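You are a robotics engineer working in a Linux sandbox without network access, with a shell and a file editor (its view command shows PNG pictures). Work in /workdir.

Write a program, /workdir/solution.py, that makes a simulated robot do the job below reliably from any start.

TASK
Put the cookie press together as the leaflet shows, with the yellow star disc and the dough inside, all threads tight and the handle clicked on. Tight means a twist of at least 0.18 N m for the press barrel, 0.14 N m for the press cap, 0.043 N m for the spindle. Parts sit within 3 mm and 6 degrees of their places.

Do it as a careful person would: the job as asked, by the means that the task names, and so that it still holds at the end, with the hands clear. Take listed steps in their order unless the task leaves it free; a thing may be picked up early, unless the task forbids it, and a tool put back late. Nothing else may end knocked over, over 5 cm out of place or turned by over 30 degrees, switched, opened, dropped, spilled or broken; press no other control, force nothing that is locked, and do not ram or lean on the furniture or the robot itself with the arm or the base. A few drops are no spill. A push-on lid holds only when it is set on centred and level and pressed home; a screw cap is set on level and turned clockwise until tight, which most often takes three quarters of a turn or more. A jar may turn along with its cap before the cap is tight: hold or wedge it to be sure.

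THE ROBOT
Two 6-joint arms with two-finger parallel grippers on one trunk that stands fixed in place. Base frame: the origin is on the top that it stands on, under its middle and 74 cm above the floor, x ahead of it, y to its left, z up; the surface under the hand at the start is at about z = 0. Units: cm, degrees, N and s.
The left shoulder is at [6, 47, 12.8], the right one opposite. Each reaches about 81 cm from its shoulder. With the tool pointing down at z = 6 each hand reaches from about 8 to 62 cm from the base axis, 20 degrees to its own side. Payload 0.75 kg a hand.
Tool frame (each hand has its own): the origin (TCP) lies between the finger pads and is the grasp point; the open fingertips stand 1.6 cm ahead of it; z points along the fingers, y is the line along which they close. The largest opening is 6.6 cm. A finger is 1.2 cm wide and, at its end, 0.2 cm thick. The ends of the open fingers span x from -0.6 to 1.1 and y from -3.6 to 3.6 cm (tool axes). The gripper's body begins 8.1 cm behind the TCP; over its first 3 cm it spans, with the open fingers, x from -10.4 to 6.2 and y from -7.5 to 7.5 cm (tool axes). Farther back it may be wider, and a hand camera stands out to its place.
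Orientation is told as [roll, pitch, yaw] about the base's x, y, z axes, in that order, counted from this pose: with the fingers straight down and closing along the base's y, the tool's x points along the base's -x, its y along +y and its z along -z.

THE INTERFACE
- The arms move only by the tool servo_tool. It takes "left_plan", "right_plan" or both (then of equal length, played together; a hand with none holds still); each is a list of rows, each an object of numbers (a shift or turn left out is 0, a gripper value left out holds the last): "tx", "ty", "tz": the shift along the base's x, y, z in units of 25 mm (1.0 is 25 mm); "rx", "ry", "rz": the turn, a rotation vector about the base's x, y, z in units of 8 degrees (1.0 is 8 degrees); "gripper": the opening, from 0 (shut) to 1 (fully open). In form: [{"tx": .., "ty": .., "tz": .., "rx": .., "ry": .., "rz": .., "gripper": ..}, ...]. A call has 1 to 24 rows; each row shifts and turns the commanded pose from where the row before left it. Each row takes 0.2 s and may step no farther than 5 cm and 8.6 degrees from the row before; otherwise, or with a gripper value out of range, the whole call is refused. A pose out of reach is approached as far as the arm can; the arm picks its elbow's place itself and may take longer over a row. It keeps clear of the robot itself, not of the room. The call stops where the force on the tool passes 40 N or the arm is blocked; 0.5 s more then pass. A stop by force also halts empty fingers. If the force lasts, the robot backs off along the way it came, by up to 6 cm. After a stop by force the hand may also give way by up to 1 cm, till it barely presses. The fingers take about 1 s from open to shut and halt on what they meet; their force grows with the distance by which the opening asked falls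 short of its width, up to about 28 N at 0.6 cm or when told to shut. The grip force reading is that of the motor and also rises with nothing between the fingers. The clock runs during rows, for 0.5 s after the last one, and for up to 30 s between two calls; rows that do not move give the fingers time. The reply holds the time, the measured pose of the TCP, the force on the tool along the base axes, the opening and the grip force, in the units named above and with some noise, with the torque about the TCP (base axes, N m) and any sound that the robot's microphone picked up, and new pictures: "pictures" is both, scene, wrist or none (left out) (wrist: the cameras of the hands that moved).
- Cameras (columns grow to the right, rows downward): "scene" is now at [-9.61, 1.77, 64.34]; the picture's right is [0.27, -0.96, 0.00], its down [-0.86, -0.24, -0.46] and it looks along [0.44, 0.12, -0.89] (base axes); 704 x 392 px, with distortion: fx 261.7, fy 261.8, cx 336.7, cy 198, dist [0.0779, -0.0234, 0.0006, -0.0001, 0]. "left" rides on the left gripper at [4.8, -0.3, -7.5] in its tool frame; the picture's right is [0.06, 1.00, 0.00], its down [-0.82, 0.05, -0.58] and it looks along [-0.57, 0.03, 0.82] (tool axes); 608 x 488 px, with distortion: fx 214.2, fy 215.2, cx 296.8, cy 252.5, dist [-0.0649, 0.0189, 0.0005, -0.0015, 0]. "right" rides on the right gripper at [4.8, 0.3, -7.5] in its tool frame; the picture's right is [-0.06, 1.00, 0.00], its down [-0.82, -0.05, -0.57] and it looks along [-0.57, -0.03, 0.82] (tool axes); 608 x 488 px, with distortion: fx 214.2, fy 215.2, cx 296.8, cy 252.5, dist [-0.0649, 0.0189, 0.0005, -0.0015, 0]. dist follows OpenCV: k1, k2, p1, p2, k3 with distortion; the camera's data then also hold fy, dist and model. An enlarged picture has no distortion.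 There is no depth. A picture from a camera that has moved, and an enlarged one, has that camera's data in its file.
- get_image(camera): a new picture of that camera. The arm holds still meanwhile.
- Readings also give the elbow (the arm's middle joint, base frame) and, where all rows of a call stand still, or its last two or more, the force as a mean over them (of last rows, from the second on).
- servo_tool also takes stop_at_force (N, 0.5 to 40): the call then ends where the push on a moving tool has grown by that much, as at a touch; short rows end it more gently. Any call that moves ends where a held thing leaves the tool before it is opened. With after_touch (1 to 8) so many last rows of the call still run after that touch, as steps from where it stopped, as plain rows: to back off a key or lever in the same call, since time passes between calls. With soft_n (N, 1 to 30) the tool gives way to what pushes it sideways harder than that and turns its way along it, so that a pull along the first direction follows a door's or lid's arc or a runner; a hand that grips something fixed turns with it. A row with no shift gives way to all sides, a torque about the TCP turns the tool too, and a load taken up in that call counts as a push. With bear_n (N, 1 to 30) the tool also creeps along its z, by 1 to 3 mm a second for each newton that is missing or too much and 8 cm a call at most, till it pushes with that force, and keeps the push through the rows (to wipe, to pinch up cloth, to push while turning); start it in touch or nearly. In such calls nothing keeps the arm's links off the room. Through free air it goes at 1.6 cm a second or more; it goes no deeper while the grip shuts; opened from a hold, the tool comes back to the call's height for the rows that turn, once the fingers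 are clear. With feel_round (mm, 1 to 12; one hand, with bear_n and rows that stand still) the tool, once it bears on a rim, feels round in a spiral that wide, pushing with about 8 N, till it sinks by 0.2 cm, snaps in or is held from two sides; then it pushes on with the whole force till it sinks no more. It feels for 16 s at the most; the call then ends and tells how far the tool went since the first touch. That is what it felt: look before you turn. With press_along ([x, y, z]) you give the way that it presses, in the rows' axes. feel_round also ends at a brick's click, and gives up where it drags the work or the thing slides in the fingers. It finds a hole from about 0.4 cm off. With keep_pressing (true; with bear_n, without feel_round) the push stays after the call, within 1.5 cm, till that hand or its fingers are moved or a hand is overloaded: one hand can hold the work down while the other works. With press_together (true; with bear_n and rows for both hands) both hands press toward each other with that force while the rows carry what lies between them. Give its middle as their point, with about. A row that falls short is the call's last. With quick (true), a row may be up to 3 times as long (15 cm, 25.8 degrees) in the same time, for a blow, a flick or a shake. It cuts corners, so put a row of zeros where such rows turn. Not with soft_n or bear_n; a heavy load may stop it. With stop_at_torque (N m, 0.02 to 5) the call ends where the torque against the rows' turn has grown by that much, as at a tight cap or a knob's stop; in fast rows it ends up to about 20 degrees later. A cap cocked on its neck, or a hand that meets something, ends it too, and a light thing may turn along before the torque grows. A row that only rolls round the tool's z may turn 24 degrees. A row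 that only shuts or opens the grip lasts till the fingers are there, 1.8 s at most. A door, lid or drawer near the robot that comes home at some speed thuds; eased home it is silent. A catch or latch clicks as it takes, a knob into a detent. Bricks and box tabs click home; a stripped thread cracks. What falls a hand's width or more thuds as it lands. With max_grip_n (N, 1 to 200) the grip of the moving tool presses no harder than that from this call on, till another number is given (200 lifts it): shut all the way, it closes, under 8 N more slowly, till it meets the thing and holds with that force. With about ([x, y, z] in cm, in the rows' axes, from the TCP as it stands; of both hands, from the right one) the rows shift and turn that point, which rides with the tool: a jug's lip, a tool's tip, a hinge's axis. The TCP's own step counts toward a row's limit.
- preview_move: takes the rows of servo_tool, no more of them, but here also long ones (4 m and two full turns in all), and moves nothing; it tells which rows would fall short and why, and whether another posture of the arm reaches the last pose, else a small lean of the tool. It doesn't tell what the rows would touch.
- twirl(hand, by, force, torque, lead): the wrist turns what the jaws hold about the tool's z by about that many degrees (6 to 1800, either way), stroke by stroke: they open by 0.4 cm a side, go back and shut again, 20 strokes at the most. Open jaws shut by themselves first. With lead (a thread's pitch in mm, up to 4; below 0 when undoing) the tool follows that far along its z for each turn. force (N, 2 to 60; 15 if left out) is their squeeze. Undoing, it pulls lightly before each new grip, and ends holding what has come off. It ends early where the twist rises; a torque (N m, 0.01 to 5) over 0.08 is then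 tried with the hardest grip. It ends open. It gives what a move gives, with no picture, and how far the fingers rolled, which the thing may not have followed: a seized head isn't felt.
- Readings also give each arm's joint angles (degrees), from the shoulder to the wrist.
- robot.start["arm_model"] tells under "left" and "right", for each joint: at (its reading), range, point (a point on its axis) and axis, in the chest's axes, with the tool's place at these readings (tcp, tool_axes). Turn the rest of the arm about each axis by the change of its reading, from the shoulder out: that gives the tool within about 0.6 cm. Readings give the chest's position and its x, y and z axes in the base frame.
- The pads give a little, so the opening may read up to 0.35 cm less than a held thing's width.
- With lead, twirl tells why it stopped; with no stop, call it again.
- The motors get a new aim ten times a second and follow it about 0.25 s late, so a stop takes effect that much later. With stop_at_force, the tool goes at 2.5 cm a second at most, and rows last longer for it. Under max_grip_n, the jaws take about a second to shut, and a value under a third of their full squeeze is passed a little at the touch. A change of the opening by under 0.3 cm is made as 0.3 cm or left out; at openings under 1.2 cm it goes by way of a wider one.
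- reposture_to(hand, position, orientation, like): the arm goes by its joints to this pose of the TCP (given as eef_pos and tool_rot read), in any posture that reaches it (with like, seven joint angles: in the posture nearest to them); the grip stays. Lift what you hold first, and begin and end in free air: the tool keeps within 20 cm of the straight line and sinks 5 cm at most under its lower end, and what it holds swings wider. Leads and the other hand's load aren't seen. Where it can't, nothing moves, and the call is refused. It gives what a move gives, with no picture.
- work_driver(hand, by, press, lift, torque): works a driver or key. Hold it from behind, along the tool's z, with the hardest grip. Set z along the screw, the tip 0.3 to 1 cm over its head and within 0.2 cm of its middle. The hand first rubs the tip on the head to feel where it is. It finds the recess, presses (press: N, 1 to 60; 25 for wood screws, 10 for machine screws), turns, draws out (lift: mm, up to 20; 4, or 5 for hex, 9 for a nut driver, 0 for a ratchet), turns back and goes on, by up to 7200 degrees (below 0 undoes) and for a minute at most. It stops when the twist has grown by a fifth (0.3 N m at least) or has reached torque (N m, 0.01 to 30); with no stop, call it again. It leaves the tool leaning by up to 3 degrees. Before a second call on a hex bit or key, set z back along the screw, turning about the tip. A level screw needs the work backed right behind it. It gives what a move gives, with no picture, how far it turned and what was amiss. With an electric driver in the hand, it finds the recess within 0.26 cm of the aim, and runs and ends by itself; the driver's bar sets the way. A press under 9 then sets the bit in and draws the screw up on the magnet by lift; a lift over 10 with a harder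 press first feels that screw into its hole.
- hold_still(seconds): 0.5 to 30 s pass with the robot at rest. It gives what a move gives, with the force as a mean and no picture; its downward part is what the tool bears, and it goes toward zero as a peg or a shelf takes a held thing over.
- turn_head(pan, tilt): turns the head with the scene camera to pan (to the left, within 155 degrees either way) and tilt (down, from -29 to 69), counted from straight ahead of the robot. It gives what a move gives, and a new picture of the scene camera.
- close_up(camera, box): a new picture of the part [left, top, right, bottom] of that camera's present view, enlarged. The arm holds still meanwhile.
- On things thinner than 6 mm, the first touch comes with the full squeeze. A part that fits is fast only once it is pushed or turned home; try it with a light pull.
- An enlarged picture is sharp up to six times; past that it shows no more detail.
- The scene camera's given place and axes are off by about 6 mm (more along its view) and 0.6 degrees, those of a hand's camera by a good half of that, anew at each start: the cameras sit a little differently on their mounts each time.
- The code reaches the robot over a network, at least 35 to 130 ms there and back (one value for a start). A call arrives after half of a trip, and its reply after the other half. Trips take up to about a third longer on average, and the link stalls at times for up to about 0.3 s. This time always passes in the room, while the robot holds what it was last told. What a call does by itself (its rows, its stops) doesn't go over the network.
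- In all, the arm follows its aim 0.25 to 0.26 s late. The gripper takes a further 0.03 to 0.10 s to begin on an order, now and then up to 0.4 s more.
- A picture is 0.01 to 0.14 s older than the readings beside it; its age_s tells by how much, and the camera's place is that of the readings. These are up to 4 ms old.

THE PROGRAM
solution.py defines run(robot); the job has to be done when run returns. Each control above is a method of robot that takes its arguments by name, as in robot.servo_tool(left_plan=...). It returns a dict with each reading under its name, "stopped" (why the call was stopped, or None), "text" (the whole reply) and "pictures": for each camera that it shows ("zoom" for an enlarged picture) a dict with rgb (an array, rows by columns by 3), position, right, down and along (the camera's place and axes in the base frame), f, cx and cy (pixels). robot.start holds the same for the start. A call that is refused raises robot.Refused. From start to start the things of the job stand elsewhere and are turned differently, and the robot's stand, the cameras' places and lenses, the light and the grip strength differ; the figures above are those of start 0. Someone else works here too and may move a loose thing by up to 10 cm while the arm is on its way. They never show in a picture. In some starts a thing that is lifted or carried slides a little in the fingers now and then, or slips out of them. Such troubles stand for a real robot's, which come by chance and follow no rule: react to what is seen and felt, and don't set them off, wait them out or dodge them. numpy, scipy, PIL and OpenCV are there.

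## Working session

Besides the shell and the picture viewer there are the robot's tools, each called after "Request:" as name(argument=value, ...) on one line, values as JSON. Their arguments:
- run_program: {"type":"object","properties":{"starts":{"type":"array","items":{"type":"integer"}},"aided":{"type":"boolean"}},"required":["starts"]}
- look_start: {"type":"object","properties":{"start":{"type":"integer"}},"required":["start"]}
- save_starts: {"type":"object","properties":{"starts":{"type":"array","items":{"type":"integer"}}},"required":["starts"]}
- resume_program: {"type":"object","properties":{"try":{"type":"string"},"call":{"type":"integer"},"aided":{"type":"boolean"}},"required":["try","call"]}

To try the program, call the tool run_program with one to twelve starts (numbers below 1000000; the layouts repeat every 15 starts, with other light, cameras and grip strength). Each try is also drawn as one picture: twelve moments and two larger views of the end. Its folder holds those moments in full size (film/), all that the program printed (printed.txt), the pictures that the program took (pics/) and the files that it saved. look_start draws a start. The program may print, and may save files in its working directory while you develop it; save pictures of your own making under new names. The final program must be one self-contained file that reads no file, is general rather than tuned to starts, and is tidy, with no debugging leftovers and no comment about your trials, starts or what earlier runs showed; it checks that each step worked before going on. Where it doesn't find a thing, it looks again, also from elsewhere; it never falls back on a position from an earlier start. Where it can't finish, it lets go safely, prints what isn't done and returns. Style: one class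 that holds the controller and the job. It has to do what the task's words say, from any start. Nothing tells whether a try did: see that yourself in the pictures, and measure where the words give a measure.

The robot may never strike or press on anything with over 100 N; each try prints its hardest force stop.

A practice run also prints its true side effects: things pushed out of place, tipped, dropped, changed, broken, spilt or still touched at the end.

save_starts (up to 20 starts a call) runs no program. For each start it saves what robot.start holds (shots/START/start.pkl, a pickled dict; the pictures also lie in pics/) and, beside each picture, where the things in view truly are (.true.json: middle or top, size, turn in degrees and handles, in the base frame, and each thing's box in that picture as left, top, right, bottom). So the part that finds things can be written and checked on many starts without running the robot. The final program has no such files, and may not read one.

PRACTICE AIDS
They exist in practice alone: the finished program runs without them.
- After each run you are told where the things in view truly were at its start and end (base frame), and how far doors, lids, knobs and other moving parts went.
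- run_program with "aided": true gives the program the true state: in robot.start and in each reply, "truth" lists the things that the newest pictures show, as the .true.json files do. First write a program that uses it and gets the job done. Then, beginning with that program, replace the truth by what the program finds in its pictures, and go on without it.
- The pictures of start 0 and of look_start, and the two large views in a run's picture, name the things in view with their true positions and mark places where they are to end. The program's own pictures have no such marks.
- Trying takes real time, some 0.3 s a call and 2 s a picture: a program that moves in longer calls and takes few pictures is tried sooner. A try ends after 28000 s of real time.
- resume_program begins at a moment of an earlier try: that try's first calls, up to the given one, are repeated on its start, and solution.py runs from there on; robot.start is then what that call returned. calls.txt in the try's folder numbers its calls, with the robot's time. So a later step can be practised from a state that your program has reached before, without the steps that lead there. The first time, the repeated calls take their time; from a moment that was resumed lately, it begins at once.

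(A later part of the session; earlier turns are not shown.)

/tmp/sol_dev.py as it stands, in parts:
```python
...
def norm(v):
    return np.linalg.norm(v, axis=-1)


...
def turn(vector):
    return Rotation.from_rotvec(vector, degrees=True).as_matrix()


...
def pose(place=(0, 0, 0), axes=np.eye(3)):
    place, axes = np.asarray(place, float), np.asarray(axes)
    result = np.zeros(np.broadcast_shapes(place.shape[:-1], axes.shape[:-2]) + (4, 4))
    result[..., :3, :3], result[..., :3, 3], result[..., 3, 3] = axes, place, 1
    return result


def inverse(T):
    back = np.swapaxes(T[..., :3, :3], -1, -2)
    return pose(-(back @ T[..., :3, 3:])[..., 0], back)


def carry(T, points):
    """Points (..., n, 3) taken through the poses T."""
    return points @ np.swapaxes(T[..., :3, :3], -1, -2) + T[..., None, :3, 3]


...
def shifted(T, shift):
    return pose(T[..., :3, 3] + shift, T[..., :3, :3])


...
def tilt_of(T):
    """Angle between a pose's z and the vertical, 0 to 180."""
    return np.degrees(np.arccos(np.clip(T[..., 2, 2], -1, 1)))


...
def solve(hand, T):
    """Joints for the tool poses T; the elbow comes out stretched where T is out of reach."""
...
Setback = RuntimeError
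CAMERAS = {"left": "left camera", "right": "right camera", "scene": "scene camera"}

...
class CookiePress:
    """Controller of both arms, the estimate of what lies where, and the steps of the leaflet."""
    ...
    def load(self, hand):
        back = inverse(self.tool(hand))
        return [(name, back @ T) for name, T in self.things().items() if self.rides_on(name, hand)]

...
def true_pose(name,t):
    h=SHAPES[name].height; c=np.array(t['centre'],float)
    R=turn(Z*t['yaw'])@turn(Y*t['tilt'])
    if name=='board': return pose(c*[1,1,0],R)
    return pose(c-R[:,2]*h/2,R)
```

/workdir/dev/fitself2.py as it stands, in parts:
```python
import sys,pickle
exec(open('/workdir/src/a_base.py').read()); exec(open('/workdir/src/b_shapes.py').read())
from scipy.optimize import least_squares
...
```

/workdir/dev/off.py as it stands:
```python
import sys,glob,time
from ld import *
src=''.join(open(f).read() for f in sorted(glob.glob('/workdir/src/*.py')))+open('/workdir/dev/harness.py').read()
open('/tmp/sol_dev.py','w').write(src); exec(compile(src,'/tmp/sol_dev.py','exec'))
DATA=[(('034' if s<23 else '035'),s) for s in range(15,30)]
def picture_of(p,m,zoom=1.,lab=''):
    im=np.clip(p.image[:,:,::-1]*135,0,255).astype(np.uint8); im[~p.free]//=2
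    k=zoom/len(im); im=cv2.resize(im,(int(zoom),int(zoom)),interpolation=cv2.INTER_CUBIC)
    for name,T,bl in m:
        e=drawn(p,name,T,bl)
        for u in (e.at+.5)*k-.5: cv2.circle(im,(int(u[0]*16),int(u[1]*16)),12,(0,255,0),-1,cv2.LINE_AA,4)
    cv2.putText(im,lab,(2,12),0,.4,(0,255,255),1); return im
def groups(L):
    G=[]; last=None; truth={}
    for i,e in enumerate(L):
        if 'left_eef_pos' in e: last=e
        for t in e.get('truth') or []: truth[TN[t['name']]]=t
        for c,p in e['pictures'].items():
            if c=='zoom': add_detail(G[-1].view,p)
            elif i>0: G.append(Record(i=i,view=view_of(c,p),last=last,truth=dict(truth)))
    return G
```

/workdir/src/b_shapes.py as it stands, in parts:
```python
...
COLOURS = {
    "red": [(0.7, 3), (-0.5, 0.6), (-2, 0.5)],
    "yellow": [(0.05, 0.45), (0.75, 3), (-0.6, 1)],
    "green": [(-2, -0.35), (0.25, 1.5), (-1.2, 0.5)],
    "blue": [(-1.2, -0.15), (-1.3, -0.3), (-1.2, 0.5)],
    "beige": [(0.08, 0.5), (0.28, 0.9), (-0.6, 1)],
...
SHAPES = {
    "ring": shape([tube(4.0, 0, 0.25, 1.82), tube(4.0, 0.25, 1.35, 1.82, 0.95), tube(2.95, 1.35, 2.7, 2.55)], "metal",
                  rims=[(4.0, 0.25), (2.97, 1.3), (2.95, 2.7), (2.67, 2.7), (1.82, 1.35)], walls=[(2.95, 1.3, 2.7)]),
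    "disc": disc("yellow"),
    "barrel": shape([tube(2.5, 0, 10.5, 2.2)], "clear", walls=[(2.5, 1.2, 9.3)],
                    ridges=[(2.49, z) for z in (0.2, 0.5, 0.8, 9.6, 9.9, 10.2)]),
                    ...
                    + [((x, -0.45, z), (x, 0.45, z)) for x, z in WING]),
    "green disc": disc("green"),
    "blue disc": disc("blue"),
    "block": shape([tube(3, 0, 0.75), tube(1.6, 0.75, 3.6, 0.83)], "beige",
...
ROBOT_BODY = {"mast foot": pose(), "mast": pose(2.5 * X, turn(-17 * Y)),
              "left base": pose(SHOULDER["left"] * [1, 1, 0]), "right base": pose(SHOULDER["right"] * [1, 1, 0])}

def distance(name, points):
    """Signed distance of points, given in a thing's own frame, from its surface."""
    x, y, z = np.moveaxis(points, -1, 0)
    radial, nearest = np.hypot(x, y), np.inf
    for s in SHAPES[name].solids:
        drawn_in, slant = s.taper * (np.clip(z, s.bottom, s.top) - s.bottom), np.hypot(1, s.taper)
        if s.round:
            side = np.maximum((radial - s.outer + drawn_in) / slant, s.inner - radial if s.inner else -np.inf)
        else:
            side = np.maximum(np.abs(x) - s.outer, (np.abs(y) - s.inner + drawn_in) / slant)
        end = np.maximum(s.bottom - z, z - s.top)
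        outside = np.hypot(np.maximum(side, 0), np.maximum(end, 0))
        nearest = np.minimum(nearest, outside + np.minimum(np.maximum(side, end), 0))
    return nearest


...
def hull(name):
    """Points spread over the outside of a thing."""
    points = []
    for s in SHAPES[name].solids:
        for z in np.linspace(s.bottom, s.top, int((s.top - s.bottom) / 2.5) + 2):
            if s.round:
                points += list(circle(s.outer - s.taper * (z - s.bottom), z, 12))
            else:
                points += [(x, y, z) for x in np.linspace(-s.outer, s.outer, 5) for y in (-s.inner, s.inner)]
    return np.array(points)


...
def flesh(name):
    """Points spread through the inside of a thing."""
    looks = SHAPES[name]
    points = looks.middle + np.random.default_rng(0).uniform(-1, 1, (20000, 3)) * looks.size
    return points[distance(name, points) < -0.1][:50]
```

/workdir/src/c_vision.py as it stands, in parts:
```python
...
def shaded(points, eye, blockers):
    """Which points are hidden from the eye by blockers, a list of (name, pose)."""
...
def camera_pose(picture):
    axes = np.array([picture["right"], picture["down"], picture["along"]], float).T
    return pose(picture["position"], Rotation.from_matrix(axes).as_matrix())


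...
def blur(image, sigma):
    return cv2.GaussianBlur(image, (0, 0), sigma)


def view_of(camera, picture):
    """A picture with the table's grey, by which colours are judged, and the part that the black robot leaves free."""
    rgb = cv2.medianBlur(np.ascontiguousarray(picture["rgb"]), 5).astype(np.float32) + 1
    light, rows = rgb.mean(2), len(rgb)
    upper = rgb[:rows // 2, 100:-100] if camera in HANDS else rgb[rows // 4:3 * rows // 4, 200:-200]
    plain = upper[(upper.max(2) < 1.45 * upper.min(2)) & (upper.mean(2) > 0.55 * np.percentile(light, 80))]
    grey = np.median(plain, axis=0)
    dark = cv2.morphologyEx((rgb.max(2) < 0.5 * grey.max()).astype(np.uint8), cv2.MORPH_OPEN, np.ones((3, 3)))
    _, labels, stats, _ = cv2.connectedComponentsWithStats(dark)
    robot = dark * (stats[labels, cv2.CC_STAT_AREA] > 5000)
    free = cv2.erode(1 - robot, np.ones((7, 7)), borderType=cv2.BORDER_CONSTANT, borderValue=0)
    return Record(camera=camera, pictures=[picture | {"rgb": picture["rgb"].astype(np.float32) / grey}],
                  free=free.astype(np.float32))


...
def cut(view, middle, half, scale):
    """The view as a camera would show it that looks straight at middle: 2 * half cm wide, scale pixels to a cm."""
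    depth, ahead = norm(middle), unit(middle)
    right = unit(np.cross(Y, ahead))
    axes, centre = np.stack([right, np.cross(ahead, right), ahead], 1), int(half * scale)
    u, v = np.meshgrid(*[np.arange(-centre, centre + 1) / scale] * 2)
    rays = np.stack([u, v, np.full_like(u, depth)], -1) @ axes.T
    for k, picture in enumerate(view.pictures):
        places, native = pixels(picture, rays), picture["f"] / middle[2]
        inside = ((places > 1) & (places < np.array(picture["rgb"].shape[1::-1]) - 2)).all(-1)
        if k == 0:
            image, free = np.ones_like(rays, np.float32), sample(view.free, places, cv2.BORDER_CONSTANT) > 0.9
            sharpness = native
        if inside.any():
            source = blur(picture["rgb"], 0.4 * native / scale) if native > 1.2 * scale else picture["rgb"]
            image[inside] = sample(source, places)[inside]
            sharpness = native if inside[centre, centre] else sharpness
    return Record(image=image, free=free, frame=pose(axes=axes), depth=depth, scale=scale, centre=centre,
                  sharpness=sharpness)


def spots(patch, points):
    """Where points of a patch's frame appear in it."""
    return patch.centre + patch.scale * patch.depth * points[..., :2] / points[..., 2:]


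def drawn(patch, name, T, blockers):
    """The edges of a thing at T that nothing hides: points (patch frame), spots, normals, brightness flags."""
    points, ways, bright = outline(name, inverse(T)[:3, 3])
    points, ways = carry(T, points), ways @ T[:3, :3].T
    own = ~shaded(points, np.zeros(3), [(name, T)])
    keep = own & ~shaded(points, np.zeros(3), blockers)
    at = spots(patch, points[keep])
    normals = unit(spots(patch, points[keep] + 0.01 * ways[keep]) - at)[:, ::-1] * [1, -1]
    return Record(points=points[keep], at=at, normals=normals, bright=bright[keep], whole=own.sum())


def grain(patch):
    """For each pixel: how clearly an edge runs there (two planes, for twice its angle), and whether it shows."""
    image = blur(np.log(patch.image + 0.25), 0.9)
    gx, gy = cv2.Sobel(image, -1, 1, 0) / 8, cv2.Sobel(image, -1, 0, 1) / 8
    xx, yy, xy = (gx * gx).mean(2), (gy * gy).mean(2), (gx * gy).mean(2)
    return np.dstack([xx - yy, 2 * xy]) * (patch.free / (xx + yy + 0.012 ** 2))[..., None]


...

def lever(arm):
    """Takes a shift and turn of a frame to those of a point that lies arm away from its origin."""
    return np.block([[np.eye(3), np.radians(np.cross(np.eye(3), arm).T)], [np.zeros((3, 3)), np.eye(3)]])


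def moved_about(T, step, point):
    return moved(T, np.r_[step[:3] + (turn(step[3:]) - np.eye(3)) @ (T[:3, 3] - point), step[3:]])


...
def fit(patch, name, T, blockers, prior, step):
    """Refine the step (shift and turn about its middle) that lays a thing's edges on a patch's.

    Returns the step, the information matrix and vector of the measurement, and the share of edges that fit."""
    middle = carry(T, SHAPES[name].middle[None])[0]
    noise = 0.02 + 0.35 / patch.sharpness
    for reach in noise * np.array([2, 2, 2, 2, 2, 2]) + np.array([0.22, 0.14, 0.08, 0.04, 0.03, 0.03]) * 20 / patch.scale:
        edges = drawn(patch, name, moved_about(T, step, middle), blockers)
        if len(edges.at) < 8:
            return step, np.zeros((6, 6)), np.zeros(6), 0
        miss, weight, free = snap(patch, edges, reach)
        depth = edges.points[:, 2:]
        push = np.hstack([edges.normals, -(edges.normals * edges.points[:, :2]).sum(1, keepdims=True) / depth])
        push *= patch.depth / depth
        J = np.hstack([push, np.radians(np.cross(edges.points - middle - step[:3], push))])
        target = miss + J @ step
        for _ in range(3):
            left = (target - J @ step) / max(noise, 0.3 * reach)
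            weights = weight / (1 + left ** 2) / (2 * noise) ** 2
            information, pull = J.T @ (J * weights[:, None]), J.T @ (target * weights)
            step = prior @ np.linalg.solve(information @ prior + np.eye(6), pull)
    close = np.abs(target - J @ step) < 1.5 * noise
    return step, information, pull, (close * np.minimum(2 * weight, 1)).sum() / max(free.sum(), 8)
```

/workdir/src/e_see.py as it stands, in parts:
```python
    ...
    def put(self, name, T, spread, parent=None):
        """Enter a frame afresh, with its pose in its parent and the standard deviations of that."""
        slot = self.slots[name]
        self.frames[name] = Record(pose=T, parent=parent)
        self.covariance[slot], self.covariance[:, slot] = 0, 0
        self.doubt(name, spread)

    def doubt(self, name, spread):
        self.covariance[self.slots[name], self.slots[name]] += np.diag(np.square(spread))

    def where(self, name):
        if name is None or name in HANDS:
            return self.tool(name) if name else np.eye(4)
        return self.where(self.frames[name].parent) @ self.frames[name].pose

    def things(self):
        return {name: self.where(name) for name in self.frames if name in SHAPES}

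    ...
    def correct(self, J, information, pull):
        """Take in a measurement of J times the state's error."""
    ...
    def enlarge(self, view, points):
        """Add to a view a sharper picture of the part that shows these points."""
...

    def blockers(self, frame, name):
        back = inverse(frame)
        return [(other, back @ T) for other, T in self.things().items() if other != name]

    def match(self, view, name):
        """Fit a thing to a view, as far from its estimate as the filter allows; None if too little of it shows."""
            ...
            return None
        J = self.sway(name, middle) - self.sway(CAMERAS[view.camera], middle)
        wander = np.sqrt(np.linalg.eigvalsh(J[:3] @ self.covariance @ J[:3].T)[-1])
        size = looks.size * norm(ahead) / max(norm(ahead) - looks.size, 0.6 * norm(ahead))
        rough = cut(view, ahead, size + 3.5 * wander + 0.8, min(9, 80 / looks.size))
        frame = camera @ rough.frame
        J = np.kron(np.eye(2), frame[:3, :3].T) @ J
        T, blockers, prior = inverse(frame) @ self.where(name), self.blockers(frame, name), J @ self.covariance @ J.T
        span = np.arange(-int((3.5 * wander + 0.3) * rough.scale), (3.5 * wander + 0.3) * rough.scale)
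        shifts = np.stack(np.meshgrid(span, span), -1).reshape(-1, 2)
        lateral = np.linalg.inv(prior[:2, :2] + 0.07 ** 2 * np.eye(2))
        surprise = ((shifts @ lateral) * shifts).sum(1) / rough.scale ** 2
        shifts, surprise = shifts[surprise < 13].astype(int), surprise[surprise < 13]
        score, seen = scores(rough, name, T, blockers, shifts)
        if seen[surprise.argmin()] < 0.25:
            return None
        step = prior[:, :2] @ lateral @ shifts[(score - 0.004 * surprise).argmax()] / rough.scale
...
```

View /workdir/pics/m.png

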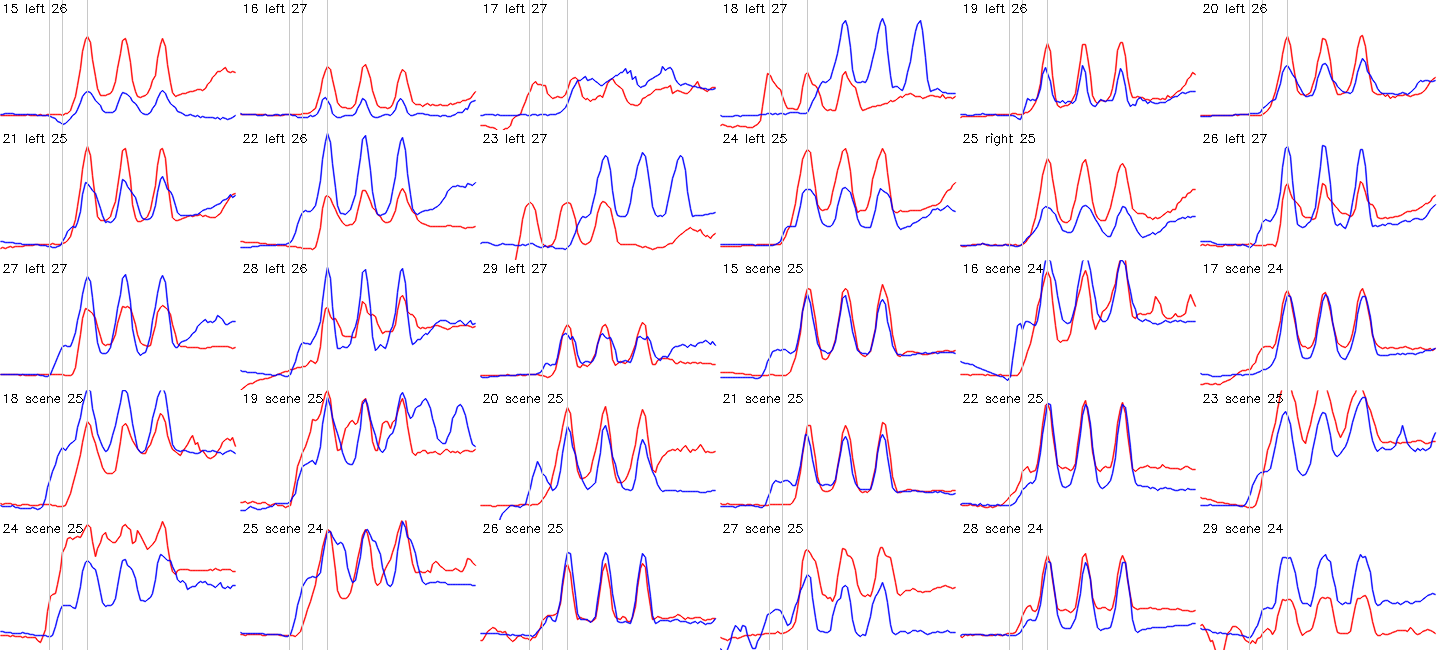

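```bash
cd /workdir/src && python3 - <<'EOF'
s=open('c_vision.py').read()
a=s.index("def grain("); b=s.index("def lever(")
s=s[:a]+'''def cues(patch, colour):
    """For each pixel of a patch: how clearly an edge runs there, and how well it agrees with a colour.

    An edge is two planes: for clear things the way in which it grows brighter, else twice its angle."""
    if colour not in patch.cues:
        image = blur(np.log(patch.image + 0.25), 1.2 if colour == "clear" else 0.9)
        gx, gy = cv2.Sobel(image, -1, 1, 0) / 8, cv2.Sobel(image, -1, 0, 1) / 8
        if colour == "clear":
            slope = np.dstack([gx.mean(2), gy.mean(2)])
            edge = slope / np.hypot(norm(slope), 0.008)[..., None]
        else:
            xx, yy, xy = (gx * gx).mean(2), (gy * gy).mean(2), (gx * gy).mean(2)
            edge = np.dstack([xx - yy, 2 * xy]) / (xx + yy + 0.012 ** 2)[..., None]
        red, green, blue = np.moveaxis(np.log(blur(patch.image, 0.9) + 0.03), -1, 0)
        agrees = patch.free * 1.0
        for value, (low, high) in zip((red - green, green - blue, (red + green + blue) / 3), COLOURS[colour]):
            agrees *= np.clip(1 - np.maximum(low - value, value - high) / 0.08, 0, 1)
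        patch.cues[colour] = edge * patch.free[..., None], agrees
    return patch.cues[colour]


def scores(patch, name, T, blockers, shifts):
    """How well a thing at T explains a patch, for each whole-pixel shift of its image, and how much of it shows."""
    def under(image, at):
        u, v = np.moveaxis(np.clip(np.rint(at).astype(int) + shifts[:, None], 0, len(image) - 1), -1, 0)
        return image[v, u]

    edge, agrees = cues(patch, SHAPES[name].colour)
    edges = drawn(patch, name, T, blockers)
    at, whole, (nx, ny) = edges.at, edges.whole, edges.normals.T
    wanted = np.stack([nx * nx - ny * ny, 2 * nx * ny], -1)
    if SHAPES[name].colour == "clear" and len(at):
        side = ((at - at[:, None]) * edges.normals[:, None]).sum(-1)
        inward = 1 * (side.min(1) > -0.8) - 1 * (side.max(1) < 0.8)
        at, wanted = at[inward != 0], (edges.normals * inward[:, None])[inward != 0]
        whole *= (len(at) + 1) / len(inward)
    along, seen = (under(edge, at) * wanted).sum((1, 2)), under(patch.free, at).sum(1)
    body = carry(T, flesh(name))
    body = spots(patch, body[~shaded(body, np.zeros(3), blockers)])
    coloured = (under(agrees, body).sum(1) + 0.5) / (under(patch.free, body).sum(1) + 1)
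    return along / (seen + 0.15 * whole) * np.minimum(coloured / 0.7, 1), seen / whole


def square(reach, pace=1):
    span = np.arange(-int(reach), int(reach) + 1, pace)
    return np.stack(np.meshgrid(span, span), -1).reshape(-1, 2)


def sensitivity(patch, edges, middle):
    """How far each edge point moves along its normal for a shift, and a turn about middle."""
    depth = edges.points[:, 2:]
    push = np.hstack([edges.normals, -(edges.normals * edges.points[:, :2]).sum(1, keepdims=True) / depth])
    push *= patch.depth / depth
    return np.hstack([push, np.radians(np.cross(edges.points - middle, push))])


def locate(patch, name, T, blockers, prior):
    """The step within the prior that suits a patch best: any shift across it, with the likeliest distortion."""
    middle = patch.depth * Z
    lateral = np.linalg.inv(prior[:2, :2] + 0.07 ** 2 * np.eye(2))
    shifts = square(3.6 * patch.scale / np.sqrt(np.linalg.eigvalsh(lateral)[0]))
    surprise = ((shifts @ lateral) * shifts).sum(1) / patch.scale ** 2
    shifts, surprise = shifts[surprise < 13], surprise[surprise < 13]
    follows = prior[:, :2] @ lateral
    sizes, axes = np.linalg.eigh(prior - follows @ prior[:2])
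    root = axes * np.sqrt(np.maximum(sizes, 0))
    effect = sensitivity(patch, drawn(patch, name, T, []), middle) @ root
    sizes, axes = np.linalg.eigh(effect.T @ effect / len(effect))
    pace = 1.1 / patch.scale / np.sqrt(sizes[-1])
    best = -1, None
    for amount in pace * np.arange(-min(int(2.6 / pace), 12), min(int(2.6 / pace), 12) + 1):
        step = amount * root @ axes[:, -1]
        score = scores(patch, name, moved_about(T, step, middle), blockers, shifts)[0] - 0.004 * (surprise + amount ** 2)
        if score.max() > best[0]:
            best = score.max(), step + follows @ shifts[score.argmax()] / patch.scale
    return best[1]


'''+s[b:]
s=s.replace('''        depth = edges.points[:, 2:]
        push = np.hstack([edges.normals, -(edges.normals * edges.points[:, :2]).sum(1, keepdims=True) / depth])
        push *= patch.depth / depth
        J = np.hstack([push, np.radians(np.cross(edges.points - middle - step[:3], push))])
''','''        J = sensitivity(patch, edges, middle + step[:3])
''').replace("    middle = carry(T, SHAPES[name].middle[None])[0]\n    noise","    middle = carry(T, SHAPES[name].middle[None])[0]\n    noise")
s=s.replace("for reach in noise * np.array([2, 2, 2, 2, 2, 2]) + np.array(","for reach in 2 * noise + np.array(")
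s=s.replace("sharpness=sharpness)","sharpness=sharpness, cues={})").replace("free=free.astype(np.float32))","free=free.astype(np.float32), patches={})")
s=s.replace("    own = ~shaded(points, np.zeros(3), [(name, T)])","    own = (points[:, 2] > 1) & ~shaded(points, np.zeros(3), [(name, T)])").replace("whole=own.sum())","whole=own.sum() + 1e-9)")
open('c_vision.py','w').write(s)

s=open('e_see.py').read()
a=s.index("        span = np.arange"); 
s=s[:a]+'''        if scores(rough, name, T, blockers, square(0))[1][0] < 0.25:
            return None
        step = locate(rough, name, T, blockers, prior)
        fine = cut(view, ahead, size + norm(step[:2]) + 1, np.clip(1.3 * rough.sharpness, 10, 24) * rough.scale / 9)
        fine.image = blur(fine.image, 0.8)
        slips = [0, -THREAD_PITCH, THREAD_PITCH] if looks.ridges else [0]
        fits = [fit(fine, name, T, blockers, prior, step + np.r_[slip * T[:3, 2], 0, 0, 0]) for slip in slips]
        step, information, pull, share = max(fits, key=lambda result: result[3])
        T = moved_about(T, step, rough.depth * Z)
        score, seen = scores(rough, name, T, blockers, square(0))
        across = np.hypot(0.015, 0.15 / rough.sharpness) * 9 / rough.scale
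        floor = np.diag(np.square([across, across, 0.012 * rough.depth, 1, 1, 0.5]))
        soften = np.linalg.inv(np.eye(6) + information @ floor)
        information, pull = soften @ information, soften @ pull
        left = pull - information @ prior @ np.linalg.solve(information @ prior + np.eye(6), pull)
        return Record(J=J, information=information, pull=pull, score=score[0], share=share, seen=seen[0],
                      surprise=left @ prior @ left, pose=frame @ T, patch=fine, T=T, blockers=blockers)

    def sightings(self, view, name, rests):
        """Poses on the table at which a thing seems to lie, in one of the given ways, the likeliest first."""
        looks, camera, found = SHAPES[name], self.where(CAMERAS[view.camera]), []
        scale, half = (8, 13) if looks.size < 8 else (2, 45)
        shifts = square(4.3 * scale, max(1, scale // 4))
        for cell in TABLE_CELLS:
            ahead = carry(inverse(camera), cell[None])[0]
            if ahead[2] < 0.5 * norm(ahead):
                continue
            if (*cell, scale) not in view.patches:
                view.patches[*cell, scale] = cut(view, ahead, half, scale)
            patch = view.patches[*cell, scale]
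            frame = camera @ patch.frame
            blockers = self.blockers(frame, name)
            near = (patch.centre + shifts).T[::-1]
            if blur(cues(patch, looks.colour)[1], scale / 2)[tuple(near)].max() < 0.3 and looks.size < 8:
                continue
            for rest in rests:
                T = shifted(rest, cell * [1, 1, 0])
                score, seen = scores(patch, name, inverse(frame) @ T, blockers, shifts)
                best = (score * (seen > 0.3)).argmax()
                middle = carry(T, looks.middle[None])[0]
                spot = spots(patch, carry(inverse(frame), middle[None])[0]) + shifts[best]
                ray = frame[:3, :3] @ np.r_[(spot - patch.centre) / scale, patch.depth]
                place = frame[:3, 3] + ray * (middle[2] - frame[2, 3]) / ray[2]
                found.append((score[best] * (seen[best] > 0.3), shifted(T, place - middle)))
        kept = []
        for score, T in sorted(found, key=lambda entry: -entry[0]):
            if score < 0.15 or len(kept) == 5:
                break
            ends = carry(T, np.array([looks.middle]))
            same = any(norm(ends - carry(K, looks.middle[None])) < 1.5 and abs(tilt_of(K) - tilt_of(T)) < 5 for K in kept)
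            if not same and not self.overlaps(name, T):
                kept.append(T)
        return kept

    def overlaps(self, name, T):
        """Whether a thing at T would lie inside another one, or behind the leaflet."""
        body, others = carry(T, flesh(name)), ROBOT_BODY | self.things()
        inside = [(distance(other, carry(inverse(P), body)) < -0.4).mean() for other, P in others.items() if other != name]
        hidden = shaded(body, self.where(CAMERAS["scene"])[:3, 3], [(n, P) for n, P in others.items() if n != name])
        return max(inside) > 0.25 or hidden.mean() > 0.8

    def find(self, view, name, rests):
        """Search the table for a thing and enter it; tells whether it was found."""
        best = None
        for T in self.sightings(view, name, rests):
            spread = [0.5, 0.5, 0.03, 0.2, 0.2, 6]
            self.put(name, T, spread)
            if SHAPES[name].ridges:
                self.enlarge(view, carry(T, 1.25 * (hull(name) - SHAPES[name].middle) + SHAPES[name].middle))
            seen = self.match(view, name)
            if seen:
                self.put(name, seen.pose, spread)
                seen = self.match(view, name)
            self.trace(name, T, seen)
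            if seen and (not best or seen.score + seen.share > best.score + best.share):
                best = seen
            if best and SHAPES[name].ridges and best.share > 0.6:
                break
        self.frames.pop(name, None)
        if not best or best.score < 0.25 or best.share < 0.4:
            return False
        self.put(name, best.pose, [0.3, 0.3, 0.03, 0.2, 0.2, 2])
        seen = self.match(view, name)
        self.doubt(name, [4, 4, 0, 0, 0, 10])
        self.correct(seen.J, seen.information, seen.pull)
        return True

    def trace(self, *a):
        pass

'''
s=s.replace('''    def blockers(self''','''    def blockers(self''')
open('e_see.py','w').write(s)
s=open('b_shapes.py').read()
s=s.replace("\n\ndef distance(",'''THREAD_PITCH = 0.3
TABLE_CELLS = [np.array([x, y, 2.0]) for x in range(-8, 57, 8) for y in range(-52, 53, 8)]


def distance(''',1)
s+='''
def resting(name, tilt=0, level=0.0, yaws=None):
    """Poses of a thing that rests at a level, tipped by tilt about its x, with its middle over the origin."""
    if yaws is None:
        turns_with_yaw = tilt % 180 or not all(s.round for s in SHAPES[name].solids)
        yaws = range(0, 180 if tilt in (0, 180) or name in ("barrel", "dough") else 360, 12) if turns_with_yaw else [0]
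    poses = []
    for yaw in yaws:
        axes = turn(yaw * Z) @ turn(tilt * X)
        place = -axes @ SHAPES[name].middle
        poses.append(pose([*place[:2], level - (hull(name) @ axes.T)[:, 2].min()], axes))
    return poses

'''
s=s.replace("points += [(x, y, z) for x in np.linspace(-s.outer, s.outer, 5) for y in (-s.inner, s.inner)]","half = s.inner - s.taper * (z - s.bottom)\n                points += [(x, y, z) for x in np.linspace(-s.outer, s.outer, 5) for y in (-half, half)]")
open('b_shapes.py','w').write(s)
EOF
cd ../dev && cat > e6.py <<'EOF'
from off import *
def err(n,T,t):
    P=true_pose(n,t); m=SHAPES[n].middle[None]; d=(carry(T,m)-carry(P,m))[0]; k=0 if n in('handle','leaflet') else 2
    return d,np.degrees(np.arccos(min(1,abs(T[:3,k]@P[:3,k]))))
CookiePress.enlarge=lambda *a:None
for r,s in DATA[int(sys.argv[1])::int(sys.argv[2])]:
    L=load(r,s); G=groups(L); c=CookiePress(Record(start=L[0])); g=G[0]; t0=time.time(); o=''; tr=[]
    c.trace=lambda n,T,m: tr.append((m.score,m.share,m.pose) if m else (0,0,T))
    truth={}
    for x in G[::-1]: truth|=x.truth
    c.put('scene camera',camera_pose(g.view.pictures[0]),[.6,.6,.8,.6,.6,.6])
    for n,rests in(('leaflet',resting('leaflet',yaws=range(-130,-49,8))),('disc',resting('disc',0,2.2)),('green disc',resting('disc',0,2.2)),('blue disc',resting('disc',0,2.2)),('saucer',resting('saucer')),
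        ('cap',resting('cap')),('handle',resting('handle')),('ring',resting('ring')),('block',resting('block')),('piston',resting('piston')),
        ('dough',resting('dough')+resting('dough',0,.6)+resting('dough',90)),('barrel',resting('barrel',90)+resting('barrel'))):
        tr.clear(); t1=time.time(); ok=c.find(g.view,n,rests)
        tr.sort(key=lambda x:-x[0]-x[1]); oth=[x for x in tr if norm(carry(x[2],SHAPES[n].middle[None])-carry(tr[0][2],SHAPES[n].middle[None]))>1]
        o+=' %s %s'%(n[:3],'%.0f/%.0f'%(tr[0][0]*100,tr[0][1]*100) if tr else '-')+('[%.0f/%.0f]'%(oth[0][0]*100,oth[0][1]*100) if oth and oth[0][0]>.25 else '')
        if not ok: o+=' MISS'
        elif n in truth:
            d,a=err(n,c.where(n),truth[n])
            if norm(d)>2.2 or a>3: o+=' ERR(%s %.0f)'%(d,a)
        if n=='disc' and ok: c.put('board',pose(true_pose('board',truth['board'])[:3,3]*0+c.middle('disc')*[1,1,0],turn(Z*truth.get('board',{'yaw':90})['yaw'])),[.1]*6) if 'board' in truth else 0
    print(s,'%.0fs'%(time.time()-t0),o,flush=True)
EOF
export OMP_NUM_THREADS=1; python3 e6.py 0 2 & python3 e6.py 1 2; wait
```

```text
16 68s  lea 71/77[69/76] ERR([ 2.81  0.27 -2.14] 1) dis 85/80 gre 82/93 blu 85/88 sau 86/100 cap 81/94 han 59/75 rin 76/92[47/33] blo 69/91[29/46] pis 70/88[30/36] dou 77/85[53/78] bar 53/40[39/36] ERR([ 10.18 -17.15  -0.1 ] 27)
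15 70s  lea 74/79[61/47] ERR([ 2.18 -0.3  -0.89] 1) dis 84/85 gre 83/86 blu 86/100 sau 77/92[27/35] cap 80/95 han 58/71 rin 75/93[37/33] blo 58/90[31/25] pis 78/92[26/28] dou 75/76[60/75] bar 66/92
18 65s  lea 56/56[57/51] dis 84/79 gre 82/90 blu 85/82 sau 86/100 cap 81/96 han 59/76 rin 73/93[48/40] blo 64/90[30/41] pis 78/87[25/37] dou 75/79[47/59] ERR([-0.15 -0.21  0.1 ] 90) bar 50/28[54/19] MISS
17 68s  lea 70/59[67/59] dis 84/80 gre 83/90 blu 85/88 sau 86/100 cap 77/97 han 59/67[29/43] rin 74/94[41/32] blo 65/91[26/45] pis 74/90[32/54] dou 78/86[52/58] bar 48/30[47/24] MISS
20 66s  lea 63/71 ERR([2.17 0.61 1.25] 1) dis 85/88 gre 83/88 blu 86/94 sau 86/100 cap 79/95 han 59/69 rin 74/95[39/31] blo 68/90[32/38] pis 69/88 dou 76/76[60/71] bar 61/89
19 68s  lea 73/77[68/75] dis 84/83 gre 83/88 blu 85/98 sau 86/100 cap 81/94 han 56/70 rin 69/96[58/37] blo 65/93[25/50] pis 78/88[33/42] dou 77/85[63/71] bar 53/31[52/26] MISS
22 67s  lea 70/60[63/59] ERR([ 2.44  0.37 -0.48] 1) dis 85/83 gre 81/88 blu 85/88 sau 86/100 cap 81/93 han 59/60 rin 73/90[34/39] blo 62/84[26/53] pis 74/88 dou 77/79[50/74] bar 72/95
21 65s  lea 57/64[54/60] dis 85/86 gre 83/90 blu 85/100 sau 86/100[37/50] cap 77/91 han 66/76 rin 70/85[50/39] blo 62/87[37/36] pis 72/82 dou 76/81[46/54] ERR([-0.28  0.14  0.2 ] 89) bar 65/94[52/40]
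24 70s  lea 70/81[69/81] dis 85/88 gre 82/85 blu 85/92 sau 76/100 cap 82/93 han 56/66 rin 72/87[51/34] blo 57/90[32/57] pis 79/96[26/47] dou 72/83[57/64] bar 39/52[52/8]
23 70s  lea 70/74[65/47] dis 85/81 gre 83/88 blu 86/92 sau 69/85 cap 80/94 han 54/72 rin 74/97[51/33] blo 65/90[30/35] pis 77/91 dou 62/77[75/53] ERR([-21.95 -17.27  -1.98] 89) bar 71/44[56/16] ERR([ 15.33 -58.79   0.03] 35)
26 68s  lea 59/59[42/43] dis 85/83 gre 83/85 blu 86/92 sau 85/100 cap 81/95 han 60/82 rin 73/96[52/36] blo 63/88[26/50] pis 72/79[33/55] dou 80/85[54/73] bar 64/55[49/37] ERR([ 22.34 -64.91   0.05] 15)
25 67s  lea 51/60[50/37] ERR([-1.39  1.02  1.51] 1) dis 85/83 gre 82/90 blu 86/94 sau 86/100 cap 81/96 han 60/81 rin 71/86[39/40] blo 61/94 pis 80/92 dou 80/85[52/70] ERR([-0.1  -0.15  0.11] 89) bar 52/92[68/47]
28 67s  lea 64/73[48/75] dis 85/82 gre 83/90 blu 85/100 sau 86/100 cap 80/97 han 59/88 rin 70/90[41/33] blo 63/94[32/41] pis 79/98 dou 78/87[70/82] ERR([ 0.02 -0.98  0.23] 90) bar 47/13[35/20] MISS
27 72s  lea 75/83[70/72] dis 85/88 gre 82/90 blu 86/96 sau 86/100 cap 82/92 han 58/81 rin 76/95[51/40] blo 65/92[29/48] pis 77/91 dou 81/81[54/46] bar 60/19[56/21] MISS
29 68s  lea 68/75[40/61] dis 84/79 gre 82/89 blu 85/85 sau 86/100 cap 80/95 han 64/67 rin 68/92[45/33] blo 61/95[42/45] pis 79/92 dou 82/90[49/46] bar 50/29[43/24] MISS
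```

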